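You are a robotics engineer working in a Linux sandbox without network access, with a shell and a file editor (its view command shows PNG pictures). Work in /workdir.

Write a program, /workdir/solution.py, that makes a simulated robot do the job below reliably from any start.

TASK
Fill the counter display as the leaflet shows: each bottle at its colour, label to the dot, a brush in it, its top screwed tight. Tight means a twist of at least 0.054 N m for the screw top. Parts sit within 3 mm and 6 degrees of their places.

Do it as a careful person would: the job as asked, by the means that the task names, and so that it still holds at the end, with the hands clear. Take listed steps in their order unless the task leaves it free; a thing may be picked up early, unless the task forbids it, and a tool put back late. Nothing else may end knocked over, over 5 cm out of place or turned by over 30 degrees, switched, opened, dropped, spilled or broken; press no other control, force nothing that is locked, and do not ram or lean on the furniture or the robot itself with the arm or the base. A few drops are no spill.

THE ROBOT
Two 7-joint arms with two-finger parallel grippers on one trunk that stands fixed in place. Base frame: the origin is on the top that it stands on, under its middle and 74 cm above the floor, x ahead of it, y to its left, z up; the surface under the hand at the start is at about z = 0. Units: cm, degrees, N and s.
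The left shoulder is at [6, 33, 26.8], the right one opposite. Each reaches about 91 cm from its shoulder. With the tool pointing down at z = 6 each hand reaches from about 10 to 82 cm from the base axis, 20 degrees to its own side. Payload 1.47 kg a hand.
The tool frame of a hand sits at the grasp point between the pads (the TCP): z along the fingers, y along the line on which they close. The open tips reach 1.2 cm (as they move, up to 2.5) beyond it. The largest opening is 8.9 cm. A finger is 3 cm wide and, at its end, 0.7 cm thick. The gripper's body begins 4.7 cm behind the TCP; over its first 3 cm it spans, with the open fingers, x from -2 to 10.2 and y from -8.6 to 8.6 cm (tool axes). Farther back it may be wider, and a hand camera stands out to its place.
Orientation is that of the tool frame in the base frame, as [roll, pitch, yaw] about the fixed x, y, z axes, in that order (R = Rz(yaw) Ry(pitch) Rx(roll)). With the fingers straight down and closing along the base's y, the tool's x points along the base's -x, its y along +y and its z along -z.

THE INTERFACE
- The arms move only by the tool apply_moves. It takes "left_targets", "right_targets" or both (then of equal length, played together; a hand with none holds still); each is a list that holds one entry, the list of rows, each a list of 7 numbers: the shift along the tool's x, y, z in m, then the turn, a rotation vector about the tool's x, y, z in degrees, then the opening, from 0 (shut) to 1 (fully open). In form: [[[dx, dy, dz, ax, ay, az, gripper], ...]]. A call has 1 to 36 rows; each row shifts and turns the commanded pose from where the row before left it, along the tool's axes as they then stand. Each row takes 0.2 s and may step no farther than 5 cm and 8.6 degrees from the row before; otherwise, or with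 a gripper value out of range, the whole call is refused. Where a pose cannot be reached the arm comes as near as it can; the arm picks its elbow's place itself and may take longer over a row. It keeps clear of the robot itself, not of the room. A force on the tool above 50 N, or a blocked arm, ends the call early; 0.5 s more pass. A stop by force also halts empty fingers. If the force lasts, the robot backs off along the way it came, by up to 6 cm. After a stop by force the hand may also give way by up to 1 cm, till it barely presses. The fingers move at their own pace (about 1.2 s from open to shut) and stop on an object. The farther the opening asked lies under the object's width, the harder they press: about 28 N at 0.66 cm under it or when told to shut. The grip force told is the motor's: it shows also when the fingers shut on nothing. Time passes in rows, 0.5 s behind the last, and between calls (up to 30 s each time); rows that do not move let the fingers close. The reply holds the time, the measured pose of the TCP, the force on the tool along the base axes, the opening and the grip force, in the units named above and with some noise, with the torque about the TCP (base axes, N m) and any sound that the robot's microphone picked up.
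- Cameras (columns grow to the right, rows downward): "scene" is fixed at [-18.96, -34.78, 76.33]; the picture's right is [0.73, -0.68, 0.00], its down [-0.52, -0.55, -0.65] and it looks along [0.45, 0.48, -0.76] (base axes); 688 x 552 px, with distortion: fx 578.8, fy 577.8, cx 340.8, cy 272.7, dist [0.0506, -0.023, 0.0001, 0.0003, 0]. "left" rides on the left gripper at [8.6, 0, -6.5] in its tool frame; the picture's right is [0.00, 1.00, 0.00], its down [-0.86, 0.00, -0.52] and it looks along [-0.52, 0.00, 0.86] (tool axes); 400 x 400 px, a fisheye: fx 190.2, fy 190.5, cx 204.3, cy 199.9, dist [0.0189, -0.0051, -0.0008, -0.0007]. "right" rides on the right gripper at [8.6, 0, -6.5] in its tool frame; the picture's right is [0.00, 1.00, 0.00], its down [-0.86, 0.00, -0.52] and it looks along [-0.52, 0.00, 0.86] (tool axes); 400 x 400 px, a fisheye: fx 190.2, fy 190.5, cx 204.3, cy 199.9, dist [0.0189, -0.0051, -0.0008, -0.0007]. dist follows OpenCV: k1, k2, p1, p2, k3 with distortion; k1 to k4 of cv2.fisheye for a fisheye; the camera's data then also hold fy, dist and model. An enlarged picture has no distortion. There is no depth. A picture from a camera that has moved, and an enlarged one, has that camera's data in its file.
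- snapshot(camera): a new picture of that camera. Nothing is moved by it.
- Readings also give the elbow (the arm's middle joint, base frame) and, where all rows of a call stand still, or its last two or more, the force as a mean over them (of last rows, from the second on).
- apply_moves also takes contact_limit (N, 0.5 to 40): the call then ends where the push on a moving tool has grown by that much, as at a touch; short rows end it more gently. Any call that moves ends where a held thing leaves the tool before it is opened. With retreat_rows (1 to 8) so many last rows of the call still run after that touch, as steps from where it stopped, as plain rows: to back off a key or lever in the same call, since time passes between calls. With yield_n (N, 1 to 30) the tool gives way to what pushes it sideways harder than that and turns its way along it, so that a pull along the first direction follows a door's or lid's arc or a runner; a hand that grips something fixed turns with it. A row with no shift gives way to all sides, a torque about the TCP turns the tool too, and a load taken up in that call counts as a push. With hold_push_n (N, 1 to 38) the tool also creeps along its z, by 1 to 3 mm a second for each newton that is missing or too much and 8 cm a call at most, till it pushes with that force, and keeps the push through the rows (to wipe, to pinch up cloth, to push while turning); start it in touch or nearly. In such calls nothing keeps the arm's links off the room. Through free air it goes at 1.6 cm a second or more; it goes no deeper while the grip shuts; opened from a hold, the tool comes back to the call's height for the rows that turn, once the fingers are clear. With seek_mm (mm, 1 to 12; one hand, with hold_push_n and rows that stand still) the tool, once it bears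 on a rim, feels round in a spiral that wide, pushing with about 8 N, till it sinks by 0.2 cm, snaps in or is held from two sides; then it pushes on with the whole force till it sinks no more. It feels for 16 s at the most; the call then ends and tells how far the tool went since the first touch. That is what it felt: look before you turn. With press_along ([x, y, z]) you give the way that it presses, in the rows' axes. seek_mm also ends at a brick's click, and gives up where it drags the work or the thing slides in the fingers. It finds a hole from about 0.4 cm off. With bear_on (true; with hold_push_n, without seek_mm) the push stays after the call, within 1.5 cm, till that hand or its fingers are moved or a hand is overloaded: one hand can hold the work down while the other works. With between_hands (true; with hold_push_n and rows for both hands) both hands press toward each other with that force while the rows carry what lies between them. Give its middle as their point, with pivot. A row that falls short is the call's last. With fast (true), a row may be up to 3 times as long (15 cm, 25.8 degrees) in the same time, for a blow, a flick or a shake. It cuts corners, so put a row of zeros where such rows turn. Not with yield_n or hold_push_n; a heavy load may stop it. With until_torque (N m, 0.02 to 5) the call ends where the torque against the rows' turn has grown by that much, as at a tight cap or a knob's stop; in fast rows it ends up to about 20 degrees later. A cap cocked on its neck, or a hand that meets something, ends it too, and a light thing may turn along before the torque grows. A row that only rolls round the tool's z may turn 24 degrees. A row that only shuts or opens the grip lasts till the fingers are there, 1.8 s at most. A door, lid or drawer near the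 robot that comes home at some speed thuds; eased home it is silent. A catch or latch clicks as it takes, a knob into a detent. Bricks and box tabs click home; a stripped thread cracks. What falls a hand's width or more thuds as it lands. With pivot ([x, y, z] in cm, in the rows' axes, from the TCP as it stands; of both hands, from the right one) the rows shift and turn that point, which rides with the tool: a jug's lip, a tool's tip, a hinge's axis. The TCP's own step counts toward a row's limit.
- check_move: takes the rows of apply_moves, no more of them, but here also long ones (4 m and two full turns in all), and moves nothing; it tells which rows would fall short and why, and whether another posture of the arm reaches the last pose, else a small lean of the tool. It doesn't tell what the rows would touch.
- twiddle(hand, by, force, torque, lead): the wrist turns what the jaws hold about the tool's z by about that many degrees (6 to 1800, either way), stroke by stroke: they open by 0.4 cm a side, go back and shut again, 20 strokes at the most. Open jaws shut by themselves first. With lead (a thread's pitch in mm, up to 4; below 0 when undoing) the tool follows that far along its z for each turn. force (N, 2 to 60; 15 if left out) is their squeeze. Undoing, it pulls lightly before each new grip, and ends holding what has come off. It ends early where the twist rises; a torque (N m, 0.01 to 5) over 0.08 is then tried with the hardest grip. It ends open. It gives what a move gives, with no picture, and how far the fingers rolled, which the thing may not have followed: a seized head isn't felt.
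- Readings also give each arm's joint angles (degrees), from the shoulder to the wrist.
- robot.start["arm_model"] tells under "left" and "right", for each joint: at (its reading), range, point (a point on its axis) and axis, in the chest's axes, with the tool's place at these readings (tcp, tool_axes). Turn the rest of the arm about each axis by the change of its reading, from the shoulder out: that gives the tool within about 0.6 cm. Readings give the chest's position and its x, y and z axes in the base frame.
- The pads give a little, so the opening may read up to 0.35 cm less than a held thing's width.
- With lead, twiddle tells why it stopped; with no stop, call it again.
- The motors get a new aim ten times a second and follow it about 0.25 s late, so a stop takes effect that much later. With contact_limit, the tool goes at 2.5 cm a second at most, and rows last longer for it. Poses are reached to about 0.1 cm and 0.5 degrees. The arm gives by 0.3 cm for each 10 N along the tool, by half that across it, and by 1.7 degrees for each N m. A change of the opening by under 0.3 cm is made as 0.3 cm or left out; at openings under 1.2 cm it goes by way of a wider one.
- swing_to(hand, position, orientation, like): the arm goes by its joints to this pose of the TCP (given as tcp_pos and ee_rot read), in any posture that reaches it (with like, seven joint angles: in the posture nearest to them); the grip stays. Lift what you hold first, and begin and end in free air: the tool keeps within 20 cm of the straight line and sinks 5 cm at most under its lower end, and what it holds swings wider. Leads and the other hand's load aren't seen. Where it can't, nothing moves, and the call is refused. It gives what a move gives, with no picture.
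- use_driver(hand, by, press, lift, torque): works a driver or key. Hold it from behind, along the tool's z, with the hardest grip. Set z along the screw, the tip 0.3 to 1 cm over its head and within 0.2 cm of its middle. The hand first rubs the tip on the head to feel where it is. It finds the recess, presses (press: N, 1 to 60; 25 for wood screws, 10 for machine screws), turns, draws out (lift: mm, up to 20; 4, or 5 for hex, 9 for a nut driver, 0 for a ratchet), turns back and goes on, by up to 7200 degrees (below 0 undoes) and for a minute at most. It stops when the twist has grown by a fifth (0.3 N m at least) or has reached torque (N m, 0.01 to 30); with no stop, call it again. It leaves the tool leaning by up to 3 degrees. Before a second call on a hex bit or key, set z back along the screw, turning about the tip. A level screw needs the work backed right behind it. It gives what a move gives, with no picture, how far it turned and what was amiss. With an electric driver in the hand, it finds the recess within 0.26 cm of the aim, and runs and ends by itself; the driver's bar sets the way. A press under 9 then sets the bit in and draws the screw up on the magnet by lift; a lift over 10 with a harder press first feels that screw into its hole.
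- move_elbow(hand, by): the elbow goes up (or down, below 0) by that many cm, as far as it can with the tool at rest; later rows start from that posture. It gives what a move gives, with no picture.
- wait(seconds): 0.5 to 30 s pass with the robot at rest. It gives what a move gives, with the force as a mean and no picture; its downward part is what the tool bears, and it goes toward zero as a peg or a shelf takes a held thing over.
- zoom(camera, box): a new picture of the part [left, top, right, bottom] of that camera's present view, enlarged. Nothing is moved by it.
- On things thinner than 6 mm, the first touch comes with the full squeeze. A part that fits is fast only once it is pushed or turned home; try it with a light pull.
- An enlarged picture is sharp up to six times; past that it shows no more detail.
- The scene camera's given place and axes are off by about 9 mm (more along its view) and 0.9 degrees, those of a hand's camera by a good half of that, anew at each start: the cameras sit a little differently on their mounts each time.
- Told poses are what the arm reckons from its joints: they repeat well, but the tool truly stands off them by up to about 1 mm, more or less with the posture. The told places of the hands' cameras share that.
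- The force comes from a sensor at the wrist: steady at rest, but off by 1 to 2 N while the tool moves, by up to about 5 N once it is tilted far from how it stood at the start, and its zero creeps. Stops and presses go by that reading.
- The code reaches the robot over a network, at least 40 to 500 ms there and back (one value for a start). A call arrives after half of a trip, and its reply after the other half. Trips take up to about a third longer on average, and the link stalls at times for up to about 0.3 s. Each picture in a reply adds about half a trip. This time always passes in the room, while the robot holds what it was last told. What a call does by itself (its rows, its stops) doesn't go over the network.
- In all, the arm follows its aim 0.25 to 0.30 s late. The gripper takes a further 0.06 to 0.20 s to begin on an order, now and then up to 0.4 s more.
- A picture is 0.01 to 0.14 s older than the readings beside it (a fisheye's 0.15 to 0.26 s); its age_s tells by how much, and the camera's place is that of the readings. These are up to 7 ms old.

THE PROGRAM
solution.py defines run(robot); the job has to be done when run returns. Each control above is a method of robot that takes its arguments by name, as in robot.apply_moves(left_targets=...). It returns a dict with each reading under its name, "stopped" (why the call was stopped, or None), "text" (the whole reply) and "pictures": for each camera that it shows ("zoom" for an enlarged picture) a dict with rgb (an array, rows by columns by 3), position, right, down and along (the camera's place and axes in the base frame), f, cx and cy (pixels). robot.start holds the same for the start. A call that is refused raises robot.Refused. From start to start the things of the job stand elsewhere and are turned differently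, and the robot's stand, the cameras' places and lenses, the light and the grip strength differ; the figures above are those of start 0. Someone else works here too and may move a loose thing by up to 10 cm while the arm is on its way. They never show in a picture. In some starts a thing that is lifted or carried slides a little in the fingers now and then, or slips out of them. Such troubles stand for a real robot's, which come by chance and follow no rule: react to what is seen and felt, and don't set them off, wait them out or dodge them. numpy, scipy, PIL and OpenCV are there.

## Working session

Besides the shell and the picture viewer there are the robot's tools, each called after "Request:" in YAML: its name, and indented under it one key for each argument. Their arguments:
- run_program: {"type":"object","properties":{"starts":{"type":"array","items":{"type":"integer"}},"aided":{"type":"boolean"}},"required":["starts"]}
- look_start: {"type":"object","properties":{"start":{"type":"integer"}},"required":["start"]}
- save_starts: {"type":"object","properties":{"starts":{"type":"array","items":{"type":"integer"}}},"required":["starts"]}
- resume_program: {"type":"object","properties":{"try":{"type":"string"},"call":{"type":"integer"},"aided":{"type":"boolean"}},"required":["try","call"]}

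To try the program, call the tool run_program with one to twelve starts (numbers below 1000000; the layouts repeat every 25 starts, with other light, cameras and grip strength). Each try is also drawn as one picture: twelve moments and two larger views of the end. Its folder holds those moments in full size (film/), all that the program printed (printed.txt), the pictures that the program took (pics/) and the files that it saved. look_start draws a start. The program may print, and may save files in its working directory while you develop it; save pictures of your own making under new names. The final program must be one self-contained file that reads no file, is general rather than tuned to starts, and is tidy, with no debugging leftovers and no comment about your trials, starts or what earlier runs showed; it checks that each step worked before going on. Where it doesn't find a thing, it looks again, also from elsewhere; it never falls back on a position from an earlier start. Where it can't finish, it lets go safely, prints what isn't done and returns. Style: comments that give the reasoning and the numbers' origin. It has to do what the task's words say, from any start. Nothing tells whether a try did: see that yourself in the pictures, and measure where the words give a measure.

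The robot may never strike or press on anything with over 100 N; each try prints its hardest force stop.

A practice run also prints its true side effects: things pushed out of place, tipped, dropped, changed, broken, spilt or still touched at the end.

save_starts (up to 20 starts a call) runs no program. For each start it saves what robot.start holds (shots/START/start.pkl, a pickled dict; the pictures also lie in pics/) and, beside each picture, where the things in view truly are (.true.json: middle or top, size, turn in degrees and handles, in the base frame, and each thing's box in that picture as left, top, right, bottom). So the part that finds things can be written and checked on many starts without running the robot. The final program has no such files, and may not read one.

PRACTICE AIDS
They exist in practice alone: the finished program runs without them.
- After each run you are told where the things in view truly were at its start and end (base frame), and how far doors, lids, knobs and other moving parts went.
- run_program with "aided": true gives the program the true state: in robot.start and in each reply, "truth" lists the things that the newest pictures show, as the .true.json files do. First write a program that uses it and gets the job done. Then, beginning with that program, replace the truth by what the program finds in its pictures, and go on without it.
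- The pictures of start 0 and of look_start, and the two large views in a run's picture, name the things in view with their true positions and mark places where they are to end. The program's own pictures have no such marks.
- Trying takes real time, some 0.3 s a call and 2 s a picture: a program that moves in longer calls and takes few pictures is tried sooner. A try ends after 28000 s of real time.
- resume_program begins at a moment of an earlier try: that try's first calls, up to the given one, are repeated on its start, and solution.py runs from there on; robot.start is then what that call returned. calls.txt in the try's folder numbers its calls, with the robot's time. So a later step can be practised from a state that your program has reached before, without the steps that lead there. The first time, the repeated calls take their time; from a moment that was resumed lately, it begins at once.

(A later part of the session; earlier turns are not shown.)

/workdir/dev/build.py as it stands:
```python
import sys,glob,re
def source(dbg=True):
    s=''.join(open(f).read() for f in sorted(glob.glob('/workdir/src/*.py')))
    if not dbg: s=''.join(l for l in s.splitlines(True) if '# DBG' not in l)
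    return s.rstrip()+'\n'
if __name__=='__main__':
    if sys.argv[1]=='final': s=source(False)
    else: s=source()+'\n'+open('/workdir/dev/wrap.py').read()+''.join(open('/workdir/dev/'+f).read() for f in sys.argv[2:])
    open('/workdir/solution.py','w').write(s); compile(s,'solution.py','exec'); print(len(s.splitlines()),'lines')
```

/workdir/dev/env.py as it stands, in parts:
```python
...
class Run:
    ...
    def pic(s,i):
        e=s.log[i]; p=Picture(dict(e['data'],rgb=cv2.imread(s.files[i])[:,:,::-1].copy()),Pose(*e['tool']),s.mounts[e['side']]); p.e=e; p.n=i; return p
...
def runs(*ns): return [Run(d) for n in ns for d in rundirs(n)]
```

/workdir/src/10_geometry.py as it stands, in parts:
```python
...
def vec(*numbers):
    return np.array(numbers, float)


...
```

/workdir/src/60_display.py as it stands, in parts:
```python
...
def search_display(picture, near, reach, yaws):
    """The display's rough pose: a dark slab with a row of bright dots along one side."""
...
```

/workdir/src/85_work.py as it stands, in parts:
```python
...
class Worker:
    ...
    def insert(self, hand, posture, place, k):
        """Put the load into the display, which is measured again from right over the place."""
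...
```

```bash
cd /workdir; cat src/80_plan.py src/85_work.py src/90_job.py
```

```text
# ======================================================================================
# Choosing a hand, a grasp and a place
# ======================================================================================

PAD = 1.55      # half a pad's width
HOVER = 7.0     # how far before its work a hand stops to look

WIDTHS = {"bottle": BOTTLE_WIDTH, "top": TOP_WIDTH, "brush": HEAD_WIDTH, "card": CARD_THICKNESS}
# Openings to come down with and to let go with. The latter clear the neighbouring pockets.
OPEN = {"bottle": 4.6, "top": 3.4, "brush": 2.5, "card": 3.0}
LET_GO = {"bottle": 3.6, "top": 2.9, "brush": 2.2, "card": 1.5}

# Grips as (lean of the tool from the thing's axis, height of the pads' lowest corner over
# the thing's foot, how far their other corner reaches past the axis). The heights clear a
# pocket's rim, the table and the rack; the reach clears the table under a lying thing.
GRIPS = {"bottle": [(0, 1.6, PAD)] + [(lean, 1.45, 1.2) for lean in (15, 30, 45, 60)],
         "top": [(0, 1.2, PAD)] + [(lean, 0.35, 0.78) for lean in (30, 45, 60)],
         "brush": [(0, 4.4, PAD), (15, 4.4, 2.45), (30, 4.4, 2.15), (90, 4.4, 0.42)],
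         "card": [(0, 8.2, PAD)]}
GRASP_YAWS = {"bottle": 90, "top": 15, "brush": 15, "card": 180}    # the step between them


def grasps(thing):
    """Tool poses in a thing's frame, with their costs."""
    for (lean, low, past), yaw, sign in itertools.product(
            GRIPS[thing.kind], range(0, 360, GRASP_YAWS[thing.kind]), (1, -1)):
        R = tool_down(yaw, sign * lean)
        corner = sign * level(yaw) * (past - 2 * PAD * np.cos(np.radians(lean))) + UP * low
        tcp = corner + sign * PAD * R[:, 0] - tip_reach(WIDTHS[thing.kind]) * R[:, 2]
        _, closing, along = (thing.pose.R @ R)[2]
        # The pads stay level, and the fingers point down by 28 degrees at least.
        if (lean or sign > 0) and abs(closing) < 0.05 and along < -0.47:
            yield (lean / 25 if thing.is_upright else 2 * (1 + along)), Pose(tcp, R)


def backed(pose, by=HOVER):
    return pose @ Pose((0, 0, -by))


def lift_of(kind):
    """The card's foot has to pass over the tops in the display."""
    return 10.0 if kind == "card" else HOVER


class Planner:
    """Plans for one thing in the room as it stands. A plan is (cost, hand, posture, pose)."""

    def __init__(self, room, mover, thing):
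        self.room, self.mover, self.thing = room, mover, thing
        self.display = room.all("display")[0].pose
        self.known = {}

    def homes(self, seat):
        """Poses in the display; a round thing may sit at any yaw."""
        yaws = range(0, 360, 30) if self.thing.kind in ("top", "brush") else [0]
        places = [(0.0, self.display @ upright(seat, yaw)) for yaw in yaws]
        if self.thing.kind == "card":       # both of its faces bear the same print
            places.append((5.0, self.display @ upright(seat, 180)))
        return places

    def free_places(self):
        """Poses on the open table within both arms' reach. A top on its head is laid down."""
        points = grid(np.arange(16, 43, 3), np.arange(-45, 46, 3), [3]).reshape(-1, 3)
        others = [thing for thing in self.room.things if thing is not self.thing]
        solids = Solids(FIXTURES + [box for thing in others for box in thing.boxes()])
        air = np.minimum(solids.distance(points), self.room.furniture.distance(points))
        reach = vec(*[norm((points - hand.arm.shoulder)[:, :2]) for hand in self.room.hands])
        cost = (np.maximum(9 - air, 0) / 3 + norm(points - self.thing.middle) / 40
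                + np.maximum(reach.max(axis=0) - 58, 0) / 8
                + np.maximum(24 - reach.min(axis=0), 0) / 4)
        cost[(air < 3.5) | (norm((points - self.thing.middle)[:, :2]) < 4)] = np.inf
        stance = LYING["top"] if self.thing.pose.R[2, 2] < -0.9 else Pose()
        places = []
        while len(places) < 120 and np.isfinite(cost.min()):
            best = points[cost.argmin()]
            places += [(cost.min(), upright(best * (1, 1, 0), yaw) @ stance)
                       for yaw in range(0, 360, 30)]
            cost[norm(points - best) < 7] = np.inf
        return places

    def reach_place(self, hand, tool, is_home):
        """The cost and the posture over a place where the tool is to let go."""
        kind, balls = self.thing.kind, hand_balls(LET_GO[self.thing.kind])
        obstacles = self.mover.obstacles(hand, tool.p, [self.thing])
        path = [tool.raised(lift_of(kind)), tool, backed(tool)]
        for cost, posture, _ in obstacles.postures(path, balls):
            if kind == "top" and is_home:
                down = hand.arm.follow(posture[None], tool.raised(0.6), 8)[0]
                back, forth = (obstacles.free_roll(down, balls, way) for way in (-1, 1))
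                if back + forth < 45:
                    return None
                cost += (1 - min(forth, 150) / 150) + 150 / (back + forth) - 0.4
            return cost, posture
        return None

    def put(self, hand, grasp, places, is_home):
        """The best plan to put the thing at one of the places, or None."""
        if is_home and self.thing.kind == "top" and grasp.R[2, 2] > -0.99:
            return None     # it is screwed on by rolling the tool

        def solve(option):
            cost, place = option
            tool = place @ grasp
            key = (hand.side, *np.round(tool.p, 1), *np.round(tool.R, 2).ravel())
                self.known[key] = self.reach_place(hand, tool, is_home)
            if self.known[key] is None:
                return None
            more, posture = self.known[key]
            return more, (cost + more, hand, posture, place)

        options = []
        for cost, place in places:
            # From the display's front the camera sees the dots, from behind the bottles.
            cost += is_home * 0.4 * (1 + (place @ grasp).R[:, 0] @ self.display.R[:, 1])
            if (place @ grasp).R[2, 2] < 0.1:
                options.append((cost, (cost, place)))
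        return next(ranked(options, solve), None)

    def take(self, places, is_home):
        """The best plan to take the thing so that it can be put at one of the places."""
        thing = self.thing
        obstacles = {hand: self.mover.obstacles(hand, thing.middle, [thing])
                     for hand in self.room.hands}

        def solve(option):
            cost, hand, grasp = option
            tool = thing.pose @ grasp
            path = [backed(tool), tool, tool.raised(lift_of(thing.kind))]
            for more, posture, _ in obstacles[hand].postures(path, hand_balls(OPEN[thing.kind])):
                onward = self.put(hand, grasp, places, is_home)
                if onward is not None:
                    return more + onward[0], (cost + more + onward[0], hand, posture, grasp)
            return None

        options = [(cost + self.mover.cost_of(hand), (cost, hand, grasp))
                   for cost, grasp in grasps(thing) for hand in self.room.hands]
        return next(ranked(options, solve), None)


# ======================================================================================
# Taking and putting
# ======================================================================================

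# Where a thing's foot sits in the display, and how high above that it would meet the rim
# which it has to pass: a pocket's, a neck's, a brush's head or the slot's.
SEAT_HEIGHTS = {"bottle": 1.2, "brush": 1.9, "top": 5.5}
RIMS = {"bottle": 1.0, "brush": 4.2, "top": 1.6, "card": 1.6}

THREAD_PITCH = 0.3
# The task asks for 0.054 N m. The thread's own drag is 0.02, and it bottoms out at 0.1.
TIGHT = 0.088


def seat_of(kind, k):
    return SLOT if kind == "card" else vec(*POCKETS[k][:2], SEAT_HEIGHTS[kind])


def tries(spread, pitch, count):
    """Shifts along two axes, the likeliest first for errors of this spread."""
    steps = pitch * np.arange(-8, 9)
    shifts = grid(steps, steps).reshape(-1, 2)
    return shifts[np.argsort(norm(shifts / spread), kind="stable")[:count]]


class Worker:
    def __init__(self, room, mover, eyes):
        self.room, self.mover, self.eyes = room, mover, eyes

    def check_grip(self, hand):
        """The pads give a little, so the opening reads up to 0.35 cm under the width."""
        width = WIDTHS[hand.load.kind]
        if not width - min(0.45, 0.6 * width) < hand.opening < width + 0.3:
            thing, hand.load = hand.load, None
            raise Missing(thing, hand.pose.p)

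    def take(self, thing, hand, posture, grasp):
        hand.grip(OPEN[thing.kind])
        self.mover.go(hand, posture, backed(thing.pose @ grasp), thing.middle)
        hand.move(backed(thing.pose @ grasp), rest=0)
        is_card = thing.kind == "card"
        picture = hand.zoom(thing.pose.at(CORES[thing.kind].mean(axis=0)), 9 if is_card else 4)
        thing.pose = self.eyes.confirm(picture, thing)
        if read_marks(picture, thing):
            raise Trouble(f"the {thing.kind} is turned otherwise than it seemed")
        tool = thing.pose @ grasp
        hand.move(backed(tool, HOVER - 2), rest=0)
        if hand.move(tool, contact_limit=5) and hand.pose.gap(tool)[0] > 0.3:
            hand.move(backed(tool), rest=0)
            raise Missing(thing, thing.middle)
        hand.grip(max(WIDTHS[thing.kind] - 0.8, 0))
        # The pads centre the thing between them, but along them it stays where it was.
        hand.hold = grasp.inverse().shifted(-tool.local(hand.pose.p) * (1, 0, 1))
        hand.load = thing
        dbg("gripped", thing.kind, hand.side, hand.opening, tool.local(hand.pose.p))  # DBG
        try:
            self.check_grip(hand)
        except Missing:
            hand.grip(OPEN[thing.kind])
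            hand.move(backed(tool), rest=0)
            raise
        thing.base = thing.home = None
        hand.move(tool.raised(lift_of(thing.kind)), step=2.5, rest=0)
        self.check_grip(hand)
        hand.zoom(hand.pose.at(hand.hold.at(CORES[thing.kind].mean(axis=0))), 3.5)  # DBG

    def let_go(self, hand, pose):
        """Open, note the thing's pose and draw back."""
        thing, hand.load = hand.load, None
        thing.pose = pose
        hand.grip(LET_GO[thing.kind])
        hand.move(backed(hand.aim, 3), step=1.5, rest=0)
        hand.move(backed(hand.aim, HOVER - 3), rest=0)

    def carry(self, hand, posture, place):
        """Bring the load over a place; gives the tool's pose for that place."""
        tool = place @ hand.hold.inverse()
        self.mover.go(hand, posture, tool.raised(lift_of(hand.load.kind)), tool.p)
        hand.move(tool.raised(lift_of(hand.load.kind)), rest=0)
        self.check_grip(hand)
        hand.zoom(hand.pose.at(hand.hold.at(CORES[hand.load.kind].mean(axis=0))), 3.5)  # DBG
        return tool

    def touch_down(self, hand, tool, limit, step=4.0):
        """Go down to just under a pose; gives how far over it the hand met something."""
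        hand.move(tool.raised(-0.3), step=step, contact_limit=limit)
        self.check_grip(hand)
        return hand.pose.p[2] - tool.p[2]

    def set_down(self, hand, posture, place):
        tool = self.carry(hand, posture, place)
        hand.move(tool.raised(1.5), rest=0)
        hand.move(tool.raised(0.4), contact_limit=3, rest=0)
        height = hand.pose.p[2] - tool.p[2]
        if height < 0.55:
            height = self.touch_down(hand, tool, 2.5, 0.1)
        dbg("set down", hand.load.kind, height)  # DBG
        self.let_go(hand, place)

    def insert(self, hand, posture, place, k):
        """Put the load into the display, which is measured again from right over the place."""
        thing, display = hand.load, self.room.all("display")[0]
        seat = display.pose.inverse() @ place
        self.carry(hand, posture, place)
        self.eyes.measure_display(hand, seat.p)
        place = display.pose @ seat
        tool = place @ hand.hold.inverse()
        try:
            if thing.kind == "card":
                self.slot_in(hand, place)
            else:
                self.feel_in(hand, tool)
        except Trouble:
            hand.move(hand.aim.raised(tool.p[2] + HOVER - hand.aim.p[2]), rest=0)
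            raise
        thing.base, thing.home = display, k
        if thing.kind == "top":
            self.screw(hand)
            place = place.raised(-0.6)
        self.let_go(hand, place)

    def feel_in(self, hand, tool):
        """Lower the load past its rim; where it lands on that, try a little beside it."""
        kind = hand.load.kind
        # The pads fix the thing's place across them; along them it is known less well.
        along_pads = np.cross(tool.R[:, 1], UP)
        pitch = {"bottle": 0.09, "brush": 0.25, "top": 0.12}[kind]
        for along, across in tries((1.0, 0.55), pitch, 19):
            aim = tool.shifted(along * along_pads + across * tool.R[:, 1])
            hand.move(aim.raised(RIMS[kind] + 0.9), rest=0)
            height = self.touch_down(hand, aim, 4, 0.4)
            if 0.3 < height < RIMS[kind] - 0.3 and kind == "bottle":
                height = self.touch_down(hand, aim, 6, 0.3)     # it rubs on a wall
            dbg("feel", kind, along, across, height, aim.local(hand.pose.p), hand.reading("wrist_force"))  # DBG
            if height < 0.3:
                return
        raise Trouble(f"the {kind} doesn't go in")

    def slot_in(self, hand, place):
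        """The slot is 0.1 cm wider and longer than the card, so one corner goes in first."""
        grasp = hand.hold.inverse()
        end = np.sign(grasp.R[0, 0])    # the end under the camera leads

        def tool(lean, inset, across, depth):
            """The card's leading corner so far from the slot's end and under its rim."""
            corner = vec(end * CARD_LENGTH / 2, 0, 0)
            goal = corner + (-end * inset, across, RIMS["card"] - depth)
            return place @ Pose(goal, rot("y", end * lean)) @ Pose(-corner) @ grasp

        hand.move(tool(4, 0.7, 0, -5), rest=0)
        for _, across in tries((0.01, 1.0), 0.07, 15):
            hand.move(tool(4, 0.7, across, -0.9), rest=0)
            hand.move(tool(4, 0.7, across, -0.3), rest=0, step=0.3)
            height = self.touch_down(hand, tool(4, 0.7, across, 0.3), 2, 0.1)
            dbg("corner", across, height, hand.reading("wrist_force"), hand.reading("ft_torque"))  # DBG
            if height < -0.15:
                break
        else:
            raise Trouble("the card's corner doesn't find the slot")
        for press in (0.1, 0.25, 0.4):
            # Against the slot's end, so that the other corner comes down inside the slot.
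            hand.move(tool(4, -press, across, 0.6), step=0.2, rest=1)
            dbg("wall", hand.reading("wrist_force"), hand.reading("ft_torque"))  # DBG
            stopped = hand.move(tool(0, -press, across, 0.6), angle=0.4, contact_limit=2.5)
            dbg("level", stopped, hand.reading("wrist_force"), hand.reading("ft_torque"), rotvec(tool(0, 0, 0, 0).R.T @ hand.pose.R))  # DBG
            if not stopped:
                hand.move(tool(0, -press / 2, across, 0.7), rest=0)
                height = self.touch_down(hand, tool(0, 0, across, RIMS["card"]), 5, 0.2)
                dbg("card down", height, hand.reading("wrist_force"), hand.reading("ft_torque"))  # DBG
                if height < 0.25:
                    return
            hand.move(tool(4, 0.3, across, 0.6), angle=1.0, rest=0)
        raise Trouble("the card doesn't go down into the slot")

    def twist(self, hand):
        """The torque against a turn about the tool's z."""
        return -float(hand.reading("ft_torque") @ hand.pose.R[:, 2])

    def screw(self, hand):
        """Turn the top, stroke by stroke and down its thread, until it is tight."""
        obstacles = self.mover.obstacles(hand, skip=[hand.load])
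        balls = hand_balls(LET_GO["top"])

        def roll(by, lead=1.0, **how):
            start = hand.aim
            stopped = hand.move(*[start @ upright((0, 0, lead * THREAD_PITCH * angle / 360), angle)
                                  for angle in np.linspace(0, by, 4)[1:]], **how)
            rolled = (start.inverse() @ hand.pose).yaw
            return stopped, by if not stopped else (rolled + 10) % 360 - 10

        turned, snug = 0.0, False
        hand.grip(hand.asked)
        slack = self.twist(hand)
        for _ in range(60):
            room = obstacles.free_roll(hand.posture, balls, 1)
            if room < 15:
                hand.grip(LET_GO["top"])
                roll(-obstacles.free_roll(hand.posture, balls, -1), 0.0, angle=23.5)
                slack = self.twist(hand)
                hand.grip(TOP_WIDTH - 0.8)
            elif snug:
                turned += roll(5.0, rest=2)[1]
                dbg("creep", turned, round(self.twist(hand) - slack, 3))  # DBG
                if self.twist(hand) - slack > TIGHT:
                    return
            else:
                # The thread takes nearly two turns; its last part is taken slowly, as the
                # arm runs on for a quarter of a second after a stop.
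                quick = turned < 440
                snug, rolled = roll(min(room, 450 - turned) if quick else room,
                                    angle=23.5 if quick else 9.0, until_torque=0.045)
                turned += rolled
                dbg("stroke", room, turned, snug, round(self.twist(hand) - slack, 3), hand.reading("wrist_force"), hand.pose.p[2])  # DBG
            if turned > 1300:
                break
        hand.load.home = None
        raise Trouble("the top doesn't get tight")


# ======================================================================================
# The job
# ======================================================================================

class Job:
    def __init__(self, robot):
        self.link = Link(robot)
        self.room = Room([Hand(self.link, side) for side in ("left", "right")])
        self.mover = Mover(self.room)
        self.eyes = Eyes(self.room, self.mover)
        self.worker = Worker(self.room, self.mover, self.eyes)

    def loose(self, kind):
        return [thing for thing in self.room.all(kind) if thing.home is None]

    def filled(self, kind):
        return {thing.home for thing in self.room.all(kind)} - {None}

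    def lacking(self):
        return sum(max(len(POCKETS) - len(self.room.all(kind)), 0)
                   for kind in ("bottle", "brush", "top"))

    def look_round(self):
        """Find the display, learn the cameras on it, and map the table on both sides."""
        room, eyes = self.room, self.eyes
        for hand in room.hands:
            hand.move(hand.aim.raised(max(33 - hand.aim.p[2], 0)), rest=0)
            eyes.add(hand.snapshot())
        display = eyes.find_display()
        for hand in sorted(room.hands, key=self.mover.cost_of):
            display = eyes.learn_camera(hand, display)
            side = np.sign(hand.arm.shoulder[1])
            for x, y in ((46, 8), (46, 34), (22, 36)):
                eyes.overview(x, display.p[1] + side * y, hands=[hand])
            eyes.overview(12, side * 14, hands=[hand])
        room.things = [Thing("display", display)]
        table = TableMap(eyes.survey)
        self.find_blocks(table)
        room.furniture = Furniture(eyes.survey, room.things)
        self.find_small_things(table)
        room.furniture = Furniture(eyes.survey, room.things)

    def find_blocks(self, table):
        for kind in ("rack", "rest"):
            known = self.room.all(kind)
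            others = [thing for thing in self.room.things if not known or known[0] not in
                      (thing, thing.base)]
            pose = table.find_block(kind, others)
            if pose is not None and known:
                if abs(wrap(pose.yaw - known[0].pose.yaw)) > 90:
                    pose = pose @ upright((0, 0, 0), 180)
                self.room.shift(known[0], pose)
            elif pose is not None:
                block = Thing(kind, pose)
                rider, seats = ("brush", RACK_HOLES) if kind == "rack" else ("card", [UP * 0.6])
                self.room.things += [block] + [Thing(rider, pose @ Pose(p), block) for p in seats]

    def find_small_things(self, table, near=None, reach=None):
        misses = 0
        spots = table.spots(self.room.things)
        dbg("spots", np.array([score for score, _ in spots[:18]]))  # DBG
        for _, spot in spots:
            if not self.lacking() or misses >= 8:
                break
            if near is not None and norm((spot - near)[:2]) > reach:
                continue
            if any(norm((thing.middle - spot)[:2]) < 2.2 for thing in self.room.things):
                continue
            thing = self.eyes.examine(spot)
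            if thing is None or any(norm(thing.middle - other.middle) < 1.5
                                    for other in self.room.things):
                misses += 1
            else:
                self.room.things.append(thing)

    def search(self, near):
        """Map the table again about a place."""
        self.eyes.survey = []
        x, y = np.clip(near[0], 10, 36), near[1]
        for dx, dy in ((-6, -10), (10, 0), (-6, 10)):
            self.eyes.overview(x + dx, y + dy)
        table = TableMap(self.eyes.survey)
        self.find_small_things(table, near, 25)

    def pocket_for(self, thing):
        """A bottle goes by its colour; brushes and tops go into the next open bottle."""
        if thing.kind == "card":
            return 0
        if thing.kind == "bottle":
            bottles = self.room.all("bottle")
            dots = vec(*[np.median(seen, axis=0) for seen in self.eyes.dot_colours])
            rows, pockets = linear_sum_assignment(
                norm(vec(*[bottle.colour for bottle in bottles])[:, None] - dots))
            return dict(zip(rows, pockets)).get(bottles.index(thing))
        ready = self.filled("bottle" if thing.kind == "brush" else "brush")
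        return min(ready - self.filled(thing.kind), default=None)

    def bring(self, thing):
        """One move of a thing: into the display if that can be done, else to a free place."""
        k = self.pocket_for(thing)
        hand = next((hand for hand in self.room.hands if hand.load is thing), None)
        if hand is None:
            if thing.kind == "card":
                picture = self.eyes.close_up(
                    thing.middle, 11, lambda line: 4 - 4 * abs(line @ thing.pose.R[:, 1]),
                    [thing, thing.base])
                thing.pose = self.eyes.confirm(picture, thing)
            self.eyes.orient(thing)
            planner = Planner(self.room, self.mover, thing)
            plan = thing.is_oriented and planner.take(planner.homes(seat_of(thing.kind, k)), True)
            if not plan and thing.kind in ("bottle", "top"):
                plan = planner.take(planner.free_places(), False)
            if not plan:
                raise Trouble(f"no hand can take the {thing.kind}")
            _, hand, posture, grasp = plan
            dbg("TAKE", thing.kind, k, thing.middle, hand.side, plan[0], "lean", np.degrees(np.arccos(-grasp.R[2, 2] * 0.9999999)), posture.round())  # DBG
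            self.worker.take(thing, hand, posture, grasp)
        planner = Planner(self.room, self.mover, thing)
        grasp = hand.hold.inverse()
        plan = thing.is_oriented and planner.put(hand, grasp, planner.homes(seat_of(thing.kind, k)), True)
        if plan:
            dbg("INSERT", plan[0], plan[2].round())  # DBG
            self.worker.insert(hand, *plan[2:], k)
            return
        plan = planner.put(hand, grasp, planner.free_places(), False)
        if not plan:
            raise Trouble(f"there is no place for the {thing.kind}")
        dbg("SET", plan[0], plan[3].p, plan[2].round())  # DBG
        self.worker.set_down(hand, *plan[2:])

    def stage(self, kind):
        for _ in range(40):
            held = [hand.load for hand in self.room.hands if hand.load is not None]
            waiting = held or [thing for thing in self.loose(kind)
                               if thing.troubles < 4 and self.pocket_for(thing) is not None]
            if not waiting:
                return
            here = (self.mover.working or self.room.hands[0]).pose.p
            thing = min(waiting, key=lambda thing: (thing.troubles, norm(thing.middle - here)))
            try:
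                self.bring(thing)
            except Trouble as trouble:
                dbg("TROUBLE", trouble)  # DBG
                thing.troubles += 1
                if thing.troubles > 5:
                    return
                if isinstance(trouble, Missing) and trouble.thing.kind in ("bottle", "top"):
                    self.room.things.remove(trouble.thing)
                    self.search(trouble.near)


def run(robot):
    job = Job(robot)
    job.look_round()
    for kind in ("bottle", "brush", "top", "card"):
        job.stage(kind)
    for hand in job.room.hands:
        job.mover.park(hand, vec(60, 0, 0))
    print({kind: len(job.filled(kind)) for kind in ("bottle", "brush", "top", "card")})
```

```bash
cd /workdir; cat dev/env.py dev/mont.py dev/ed.py; python3 dev/build.py dev
```

```text
import sys,glob,pickle,time
sys.path.insert(0,'/workdir/dev')
import build
from mont import mont
exec(compile(build.source(),'sol','exec'))
def dbg(*a,**k): pass
np.set_printoptions(precision=2,suppress=True,linewidth=200)
def rpose(r,h): return Pose(r[h+'_tcp_pos'],Rotation.from_euler('xyz',r[h+'_ee_rot'],degrees=True).as_matrix())
def rundirs(n): return sorted(glob.glob(f'/workdir/runs/{n:03d}_*'),key=lambda d:int(d.split('start')[-1]))
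class Run:
    def __init__(s,d):
        s.d=d; s.n=int(d.split('start')[-1]); P=pickle.load(open(d+'/log.pkl','rb')); s.log=P['log']; s.start=P['start']; s.mounts={}
        for h,(p,t) in P['mounts'].items(): m=s.mounts[h]=Mount(); m.place,m.twist=p,t
        s.files=sorted([f for f in glob.glob(d+'/pics/*.png') if '/000_' not in f],key=lambda f:int(f.split('/')[-1].split('_')[0]))[-len(s.log):]
    def pic(s,i):
        e=s.log[i]; p=Picture(dict(e['data'],rgb=cv2.imread(s.files[i])[:,:,::-1].copy()),Pose(*e['tool']),s.mounts[e['side']]); p.e=e; p.n=i; return p
    def truth(s):
        out=[]
        for e in s.log:
            for t in e['truth'] or []:
                if not any(o['name']==t['name'] and norm(vec(*o['centre'])-t['centre'])<.8 for o in out): out.append(t)
        return out
def runs(*ns): return [Run(d) for n in ns for d in rundirs(n)]
import sys,glob,cv2,numpy as np
def mont(files,out,cols=4,size=400,labels=None):
    ims=[]
    for i,f in enumerate(files):
        im=cv2.imread(f) if isinstance(f,str) else f
        k=size/max(im.shape[:2]); im=cv2.resize(im,None,fx=k,fy=k,interpolation=cv2.INTER_CUBIC if k>1 else cv2.INTER_AREA)
        c=np.zeros((size,size,3),np.uint8); c[:im.shape[0],:im.shape[1]]=im[:size,:size]
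        t=labels[i] if labels else (f.split('/')[-1][:-4] if isinstance(f,str) else str(i))
        cv2.putText(c,t,(4,16),0,.5,(0,255,255),1); ims.append(c)
    while len(ims)%cols: ims.append(np.zeros_like(ims[0]))
    cv2.imwrite(out,np.vstack([np.hstack(ims[i:i+cols]) for i in range(0,len(ims),cols)]))
if __name__=='__main__':
    d=sorted(glob.glob(f'/workdir/runs/{int(sys.argv[1]):03d}_*'))[0]
    fs=sorted(glob.glob(d+'/pics/*.png'),key=lambda f:int(f.split('/')[-1].split('_')[0])); fs=[f for f in fs if '/000_' not in f]
    a,b=(int(sys.argv[2]),int(sys.argv[3])) if len(sys.argv)>3 else (0,9999)
    fs=[f for f in fs if a<=int(f.split('/')[-1].split('_')[0])<=b]
    mont(fs,'/workdir/view/a.png',int(sys.argv[4]) if len(sys.argv)>4 else 4,int(sys.argv[5]) if len(sys.argv)>5 else 400)
def sub(f,a,b):
    f='/workdir/src/'+f; s=open(f).read(); assert s.count(a)==1,(f,a,s.count(a)); open(f,'w').write(s.replace(a,b))
def cut(f,a,b,new):
    """replace from the start of a up to (not including) b"""
    f='/workdir/src/'+f; s=open(f).read(); assert s.count(a)==1,(f,a,s.count(a)); i=s.index(a); j=s.index(b,i+1) if b else len(s); open(f,'w').write(s[:i]+new+s[j:])
2170 lines
```

Request:
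run_program:
  starts: [0,3,9,14]
  aided: true

```text
start 0: the program ran to its end; ended at 43 s after 39 calls; force stops 0; side effects: none; picture: runs/020_start0/film.png
truly, at the start (base frame, cm): counter display middle [27.2, 20.8, 1.1], turned -135.0 degrees; square bottle middle [25.1, 67.2, 2.5], turned -108.0 degrees; bottle brush insert middle [19.5, -2.2, 3.4], turned -57.0 degrees; square bottle middle [0.6, -14.2, 2.5], turned -24.0 degrees; bottle brush insert middle [21.4, -5.2, 3.4], turned -57.0 degrees; square bottle middle [38.0, 52.0, 2.5], turned -110.0 degrees; bottle brush insert middle [23.3, -8.1, 3.4], turned -57.0 degrees; square bottle middle [11.8, 56.5, 2.5], turned -119.0 degrees; bottle brush insert middle [22.9, -0.1, 3.4], turned -57.0 degrees; square bottle middle [43.8, 57.1, 2.5], turned 94.0 degrees; bottle brush insert middle [24.8, -3.0, 3.4], turned -57.0 degrees; square bottle middle [17.6, -14.8, 2.5], turned -111.0 degrees; bottle brush insert middle [26.6, -6.0, 3.4], turned -57.0 degrees; header card middle [37.8, -7.2, 6.1], turned -87.0 degrees; screw top middle [13.1, 43.3, 1.7], turned -76.0 degrees; screw top middle [21.1, 50.8, 1.0], turned 136.0 degrees
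truly, at the end (base frame, cm): counter display middle [27.2, 20.8, 1.1], turned -135.0 degrees; bottle brush insert middle [19.5, -2.2, 3.4], turned -57.0 degrees; square bottle middle [0.6, -14.2, 2.5], turned -24.0 degrees; bottle brush insert middle [21.4, -5.2, 3.4], turned -57.0 degrees; bottle brush insert middle [23.3, -8.1, 3.4], turned -57.0 degrees; square bottle middle [11.8, 56.5, 2.5], turned -119.0 degrees; bottle brush insert middle [22.9, -0.1, 3.4], turned -57.0 degrees; bottle brush insert middle [24.8, -3.0, 3.4], turned -57.0 degrees; square bottle middle [17.6, -14.8, 2.5], turned -111.0 degrees; bottle brush insert middle [26.6, -6.0, 3.4], turned -57.0 degrees; header card middle [37.8, -7.2, 6.1], turned -87.0 degrees; screw top middle [13.1, 43.3, 1.7], turned -76.0 degrees; screw top middle [21.1, 50.8, 1.0], turned 136.0 degrees; screw top middle [29.6, 39.5, 1.0], turned -129.0 degrees; screw top middle [21.0, 45.0, 1.7], turned -68.0 degrees; screw top middle [26.4, 49.5, 1.0], turned -5.0 degrees
Traceback (most recent call last):
  File "solution.py", line 2166, in run
    try: main(robot)
         ~~~~^^^^^^^
  File "solution.py", line 2124, in run
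    job.look_round()
    ~~~~~~~~~~~~~~^^
  File "solution.py", line 2001, in look_round
    display = eyes.learn_camera(hand, display)
  File "solution.py", line 1533, in learn_camera
    raise Trouble("the display has moved")
<run_path>.Trouble: the display has moved

start 3: the program ran to its end; ended at 317 s after 184 calls; force stops 0; side effects: bt bottle green is still touched; picture: runs/020_start3/film.png
truly, at the start (base frame, cm): counter display middle [23.5, -21.4, 1.1], turned 91.0 degrees; square bottle middle [6.8, 11.8, 2.5], turned -62.0 degrees; bottle brush insert middle [20.5, -41.5, 3.4], turned -90.0 degrees; square bottle middle [10.8, -45.5, 2.5], turned 82.0 degrees; bottle brush insert middle [20.5, -45.0, 3.4], turned -90.0 degrees; square bottle middle [38.3, -1.0, 2.5], turned 34.0 degrees; bottle brush insert middle [20.5, -48.5, 3.4], turned -90.0 degrees; square bottle middle [13.7, 15.0, 2.5], turned 54.0 degrees; bottle brush insert middle [24.5, -41.5, 3.4], turned -90.0 degrees; square bottle middle [27.5, 20.1, 2.5], turned 130.0 degrees; bottle brush insert middle [24.5, -45.0, 3.4], turned -90.0 degrees; square bottle middle [19.4, -62.5, 2.5], turned 165.0 degrees; bottle brush insert middle [24.5, -48.5, 3.4], turned -90.0 degrees; header card middle [36.0, -43.9, 6.1], turned -83.0 degrees; screw top middle [30.9, 4.0, 1.0], turned -94.0 degrees; screw top middle [10.5, -1.7, 1.7], turned -117.0 degrees
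truly, at the end (base frame, cm): counter display middle [23.5, -21.4, 1.1], turned 91.0 degrees; square bottle middle [9.7, -9.7, 107.2], turned 171.0 degrees; square bottle middle [10.8, -45.5, 2.5], turned 82.0 degrees; square bottle middle [38.3, -1.0, 2.5], turned 34.0 degrees; square bottle middle [13.7, 15.0, 2.5], turned 54.0 degrees; square bottle middle [27.5, 20.1, 2.5], turned 130.0 degrees; square bottle middle [19.4, -62.5, 2.5], turned 165.0 degrees; header card middle [36.0, -43.9, 6.1], turned -83.0 degrees; screw top middle [30.9, 4.0, 1.0], turned -94.0 degrees; screw top middle [10.5, -1.7, 1.7], turned -117.0 degrees; screw top middle [22.4, -0.7, 1.0], turned 148.0 degrees; screw top middle [18.6, 6.3, 1.7], turned -62.0 degrees; screw top middle [39.0, -16.4, 1.0], turned -161.0 degrees; screw top middle [36.0, 9.3, 1.0], turned -17.0 degrees
{'bottle': 0, 'brush': 0, 'top': 0, 'card': 0}

start 9: the program ran to its end; ended at 416 s after 234 calls; force stops 0; side effects: bt bottle green is still touched; picture: runs/020_start9/film.png
truly, at the start (base frame, cm): counter display middle [26.6, 13.7, 1.1], turned -175.0 degrees; square bottle middle [9.0, 47.4, 2.5], turned -142.0 degrees; bottle brush insert middle [17.9, -3.4, 3.4], turned -98.0 degrees; square bottle middle [8.8, -16.9, 2.5], turned 126.0 degrees; bottle brush insert middle [17.4, -6.9, 3.4], turned -98.0 degrees; square bottle middle [26.7, 54.5, 2.5], turned 155.0 degrees; bottle brush insert middle [16.9, -10.4, 3.4], turned -98.0 degrees; square bottle middle [16.1, 43.0, 2.5], turned -147.0 degrees; bottle brush insert middle [21.9, -4.0, 3.4], turned -98.0 degrees; square bottle middle [37.5, 58.7, 2.5], turned -118.0 degrees; bottle brush insert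 middle [21.4, -7.5, 3.4], turned -98.0 degrees; square bottle middle [28.9, -23.4, 2.5], turned -4.0 degrees; bottle brush insert middle [20.9, -10.9, 3.4], turned -98.0 degrees; header card middle [37.7, -7.7, 6.1], turned -109.0 degrees; screw top middle [2.5, 21.8, 1.0], turned -158.0 degrees; screw top middle [34.9, 40.0, 1.0], turned -151.0 degrees
truly, at the end (base frame, cm): counter display middle [26.6, 13.7, 1.1], turned -175.0 degrees; square bottle middle [60.9, 60.6, 56.0], turned 143.0 degrees; bottle brush insert middle [17.9, -3.4, 3.4], turned -98.0 degrees; square bottle middle [8.8, -16.9, 2.5], turned 126.0 degrees; bottle brush insert middle [17.4, -6.9, 3.4], turned -98.0 degrees; square bottle middle [26.7, 54.5, 2.5], turned 155.0 degrees; bottle brush insert middle [16.9, -10.4, 3.4], turned -98.0 degrees; square bottle middle [16.1, 43.0, 2.5], turned -147.0 degrees; bottle brush insert middle [21.9, -4.0, 3.4], turned -98.0 degrees; square bottle middle [37.5, 58.7, 2.5], turned -118.0 degrees; bottle brush insert middle [21.4, -7.5, 3.4], turned -98.0 degrees; square bottle middle [28.9, -23.4, 2.5], turned -4.0 degrees; bottle brush insert middle [20.9, -10.9, 3.4], turned -98.0 degrees; header card middle [37.7, -7.7, 6.1], turned -109.0 degrees; screw top middle [2.5, 21.8, 1.0], turned -158.0 degrees; screw top middle [34.9, 40.0, 1.0], turned -151.0 degrees
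Traceback (most recent call last):
  File "solution.py", line 2166, in run
    try: main(robot)
         ~~~~^^^^^^^
  File "solution.py", line 2128, in run
    job.mover.park(hand, vec(60, 0, 0))
    ~~~~~~~~~~~~~~^^^^^^^^^^^^^^^^^^^^^
  File "solution.py", line 1112, in park
    self.travel(hand, posture)
    ~~~~~~~~~~~^^^^^^^^^^^^^^^
  File "solution.py", line 1091, in travel
    raise Trouble(f"there is no free way for the {hand.side} arm")
<run_path>.Trouble: there is no free way for the left arm

start 14: the program ran to its end; ended at 291 s after 191 calls; force stops 0; side effects: bt bottle gold is still touched; picture: runs/020_start14/film.png
truly, at the start (base frame, cm): counter display middle [22.1, 13.4, 1.1], turned 9.0 degrees; square bottle middle [5.6, 62.4, 2.5], turned 84.0 degrees; bottle brush insert middle [22.6, 1.3, 3.4], turned -98.0 degrees; square bottle middle [12.3, -8.2, 2.5], turned -147.0 degrees; bottle brush insert middle [22.1, -2.1, 3.4], turned -98.0 degrees; square bottle middle [25.2, 55.0, 2.5], turned -147.0 degrees; bottle brush insert middle [21.6, -5.6, 3.4], turned -98.0 degrees; square bottle middle [9.4, 50.6, 2.5], turned 23.0 degrees; bottle brush insert middle [26.5, 0.8, 3.4], turned -98.0 degrees; square bottle middle [33.6, 60.5, 2.5], turned 178.0 degrees; bottle brush insert middle [26.0, -2.7, 3.4], turned -98.0 degrees; square bottle middle [25.1, -15.5, 2.5], turned -5.0 degrees; bottle brush insert middle [25.5, -6.2, 3.4], turned -98.0 degrees; header card middle [34.9, -9.4, 6.1], turned -104.0 degrees; screw top middle [31.9, 28.6, 1.0], turned 99.0 degrees; screw top middle [21.3, 41.3, 1.0], turned 96.0 degrees
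truly, at the end (base frame, cm): counter display middle [22.1, 13.4, 1.1], turned 9.0 degrees; square bottle middle [5.6, 62.4, 2.5], turned 84.0 degrees; bottle brush insert middle [22.6, 1.3, 3.4], turned -98.0 degrees; square bottle middle [12.3, -8.2, 2.5], turned -147.0 degrees; bottle brush insert middle [22.1, -2.1, 3.4], turned -98.0 degrees; square bottle middle [25.2, 55.0, 2.5], turned -147.0 degrees; bottle brush insert middle [21.6, -5.6, 3.4], turned -98.0 degrees; square bottle middle [29.3, 35.2, 107.2], turned 95.0 degrees; bottle brush insert middle [26.5, 0.8, 3.4], turned -98.0 degrees; square bottle middle [33.6, 60.5, 2.5], turned 178.0 degrees; bottle brush insert middle [26.0, -2.7, 3.4], turned -98.0 degrees; square bottle middle [25.1, -15.5, 2.5], turned -5.0 degrees; bottle brush insert middle [25.5, -6.2, 3.4], turned -98.0 degrees; header card middle [34.9, -9.4, 6.1], turned -104.0 degrees; screw top middle [31.9, 28.6, 1.0], turned 99.0 degrees; screw top middle [21.3, 41.3, 1.0], turned 96.0 degrees
{'bottle': 0, 'brush': 0, 'top': 0, 'card': 0}
```

```bash
cd /workdir; for s in 0 3 9; do echo == $s; grep -v recognise runs/020_start$s/trace.txt | cut -c1-220 | head -50; done
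```

```text
== 0
42 Traceback (most recent call last):
  File "solution.py", line 2166, in run
    try: main(robot)
         ~~~~^^^^^^^
  File "solution.py", line 2124, in run
    job.look_round()
    ~~~~~~~~~~~~~~^^
  File "solution.py", line 2001, in look_round
    display = eyes.learn_camera(hand, display)
  File "solution.py", line 1533, in learn_camera
    raise Trouble("the display has moved")
<run_path>.Trouble: the display has moved

42 END real 21.83 cpu 2.79
== 3
57 mount left [ 8.5   0.19 -6.53] [0.35 0.07 0.12] [ 26.66 -21.33   0.  ] 90.69 40 0.02
124 mount right [ 8.65 -0.05 -6.51] [-0.08 -0.03 -0.57] [ 26.7  -21.35   0.  ] 90.76 42 0.02
146 block rack 0.94 [ 22.65 -44.84   0.  ] -90.0
146 block rest 0.72 [ 36.18 -43.85   0.  ] -84.0
146 spots [1.   0.99 0.99 0.97 0.97 0.96 0.95 0.94 0.92 0.82 0.82 0.73 0.72 0.51 0.35 0.3  0.22 0.22]
257 confirm bottle 0.79 [0.06 0.03 0.  ]
257 marks bottle [ nan  nan 0.25  nan]
261 confirm bottle 0.68 [0.88 0.38 0.  ]
261 marks bottle [ nan 0.3  0.25  nan]
267 confirm bottle 0.73 [-0.88 -0.32  0.  ]
267 marks bottle [2.03  nan 0.3  0.25]
267 TAKE bottle 0 [ 6.79 11.85  1.85] right 3.13 lean 0.03 [  89.    6.   -0.  131.    0.   43. -119.]
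276 confirm bottle 0.77 [0.03 0.01 0.  ]
283 gripped bottle right 2.79 [-0.02  0.   -0.03]
284 INSERT 2.81 [  48.  -25.  -38.  155.  159.  -47. -154.]
289 TROUBLE there is no free way for the right arm
289 INSERT 2.81 [  48.  -25.  -38.  155.  159.  -47. -154.]
289 TROUBLE there is no free way for the right arm
289 INSERT 2.81 [  48.  -25.  -38.  155.  159.  -47. -154.]
289 TROUBLE there is no free way for the right arm
289 INSERT 2.81 [  48.  -25.  -38.  155.  159.  -47. -154.]
289 TROUBLE there is no free way for the right arm
289 INSERT 2.81 [  48.  -25.  -38.  155.  159.  -47. -154.]
289 TROUBLE there is no free way for the right arm
289 INSERT 2.81 [  48.  -25.  -38.  155.  159.  -47. -154.]
289 TROUBLE there is no free way for the right arm
289 INSERT 2.81 [  48.  -25.  -38.  155.  159.  -47. -154.]
289 TROUBLE there is no free way for the right arm
289 INSERT 2.81 [  48.  -25.  -38.  155.  159.  -47. -154.]
289 TROUBLE there is no free way for the right arm
289 INSERT 2.81 [  48.  -25.  -38.  155.  159.  -47. -154.]
289 TROUBLE there is no free way for the right arm
316 END real 158.66 cpu 40.3
== 9
58 mount left [ 8.71  0.34 -6.37] [-0.27 -0.16 -0.34] [26.33 16.81  0.  ] -175.45 38 0.01
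133 mount right [ 8.54 -0.26 -5.63] [ 0.46 -0.1  -0.42] [26.33 16.84  0.  ] -175.49 36 0.02
157 block rack 0.93 [19.68 -6.89  0.  ] -98.0
157 block rest 0.81 [37.83 -7.88  0.  ] -108.0
157 spots [0.99 0.99 0.97 0.96 0.94 0.93 0.93 0.93 0.92 0.9  0.79 0.73 0.68 0.28 0.27 0.22 0.19 0.17]
262 confirm bottle 0.8 [-0.04 -0.02  0.  ]
262 marks bottle [ nan 0.21  nan  nan]
266 confirm bottle 0.82 [-0.08  0.02  0.  ]
266 marks bottle [ nan  nan 0.23 0.21]
272 confirm bottle 0.93 [-0.02 -0.02  0.  ]
272 marks bottle [2.42  nan 0.23 0.21]
272 TAKE bottle 3 [16.22 43.04  1.85] left 3.71 lean 0.03 [ -3. -29. -29. 162. 161. -45. -72.]
286 confirm bottle 0.92 [-0.04  0.01  0.  ]
291   TEXT apply_moves ["left hand out of reach, approached as far as the arm can: row 2 (row 2: the arm would meet the robot's body; short by 0.6 cm and 0.0 degrees)"]
291 TROUBLE the left hand fell short by 0.7 cm
306 confirm bottle 0.66 [1.04 0.96 0.  ]
306 marks bottle [ nan 0.14  nan  nan]
312 confirm bottle 0.33 [-1.19 -0.45  0.  ]
312 TROUBLE a bottle isn't where it was
330 spots [0.83 0.79 0.75 0.74 0.74 0.73 0.73 0.71 0.7  0.69 0.69 0.69 0.58 0.58 0.42 0.38 0.34 0.32]
351 confirm bottle 0.64 [1.04 0.95 0.  ]
351 marks bottle [ nan 0.17  nan  nan]
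357 confirm bottle 0.63 [-1.12 -0.85  0.  ]
357 marks bottle [4.13  nan  nan 0.17]
357 TAKE bottle 0 [ 8.88 47.55  1.85] left 4.67 lean 15.0 [  1. -55. -72. 154. 138. -65. -85.]
370 confirm bottle 0.57 [-0.65  0.82  0.  ]
377 gripped bottle left 2.84 [-0.04 -0.07  0.02]
379 INSERT 1.91 [ -5. -14.  28. 151.  32.  40.  92.]
382 TROUBLE there is no free way for the left arm
382 INSERT 1.92 [ -5. -14.  28. 151.  32.  40.  92.]
382 TROUBLE there is no free way for the left arm
382 INSERT 1.92 [ -5. -14.  28. 151.  32.  40.  92.]
382 TROUBLE there is no free way for the left arm
382 INSERT 1.92 [ -5. -14.  28. 151.  32.  40.  92.]
382 TROUBLE there is no free way for the left arm
382 INSERT 1.92 [ -5. -14.  28. 151.  32.  40.  92.]
382 TROUBLE there is no free way for the left arm
382 INSERT 1.92 [ -5. -14.  28. 151.  32.  40.  92.]
382 TROUBLE there is no free way for the left arm
382 INSERT 1.92 [ -5. -14.  28. 151.  32.  40.  92.]
382 TROUBLE there is no free way for the left arm
382 INSERT 1.92 [ -5. -14.  28. 151.  32.  40.  92.]
382 TROUBLE there is no free way for the left arm
382 INSERT 1.92 [ -5. -14.  28. 151.  32.  40.  92.]
382 TROUBLE there is no free way for the left arm
414 REFUSED swing_to it found no way there; nothing moved [ 24.38   4.97 -15.25  82.41  82.92   1.54 -25.55] [20.6, -3.7, -30.3, 94.4, 107.2, -27.6, -44.6] [78.1, -24.8, 0.4, 54.7, 2.6, 35.3, -1.4]
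414 REFUSED swing_to it found no way there; nothing moved [ 13.7  -14.35 -15.15  74.7   53.6    3.7  -22.3 ] [20.6, -3.7, -30.3, 94.4, 107.2, -27.6, -44.6] [78.1, -24.8, 0.4, 54.7, 2.6, 35.3, -1.4]
414 REFUSED swing_to it found no way there; nothing moved [ 13.7  -14.35 -15.15  74.7   53.6    3.7  -22.3 ] [20.6, -3.7, -30.3, 94.4, 107.2, -27.6, -44.6] [78.1, -24.8, 0.4, 54.7, 2.6, 35.3, -1.4]
414 REFUSED swing_to it found no way there; nothing moved [ 13.7  -14.35 -15.15  74.7   53.6    3.7  -22.3 ] [20.6, -3.7, -30.3, 94.4, 107.2, -27.6, -44.6] [78.1, -24.8, 0.4, 54.7, 2.6, 35.3, -1.4]
414 Traceback (most recent call last):
```

```bash
cd /workdir; ls shots | tr '\n' ' '; ls shots/0 shots/0/pics; python3 dev/mont.py 20 0 99 5 300; python3 - <<'E'
import sys; sys.path.insert(0,'dev')
from env import *
r=runs(20)[0]
for i,e in enumerate(r.log):
    if e['tag'] in('learn_camera','overview') and not e['args']:
        p=r.pic(i)
        d=search_display(p, vec(22,0,0), 32, range(0,360,4)); 
        d2=search_display(p, vec(25,23,0), 11, -135+np.arange(-24,25,4))
        print(i,e['tag'],d and (d.p,d.yaw), d2 and (d2.p,d2.yaw))
E
```

```text
0 1 10 11 12 13 14 15 16 17 18 19 2 20 21 22 23 24 3 4 5 6 7 8 9 shots/0:
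pics
start.pkl

shots/0/pics:
000_left.json
000_left.png
000_left.true.json
000_right.json
000_right.png
000_right.true.json
000_scene.json
000_scene.png
000_scene.true.json
2 overview (array([25.3, 23.1,  0. ]), -136.0) (array([25.3, 23. ,  0. ]), -135.0)
3 learn_camera (array([25.3, 23.1,  0. ]), -136.0) (array([25.3, 23. ,  0. ]), -135.0)
5 learn_camera (array([25.3, 23.4,  0. ]), -136.0) (array([25.3, 23.3,  0. ]), -135.0)
7 learn_camera (array([25. , 23.4,  0. ]), -136.0) (array([25. , 23.3,  0. ]), -135.0)
9 learn_camera (array([25. , 23.1,  0. ]), -136.0) (array([25., 23.,  0.]), -135.0)
11 learn_camera (array([24.7, 23.4,  0. ]), -136.0) (array([24.7, 23.3,  0. ]), -135.0)
13 learn_camera (array([21.4, 19.8,  0. ]), -136.0) (array([25. , 23.3,  0. ]), -135.0)
```

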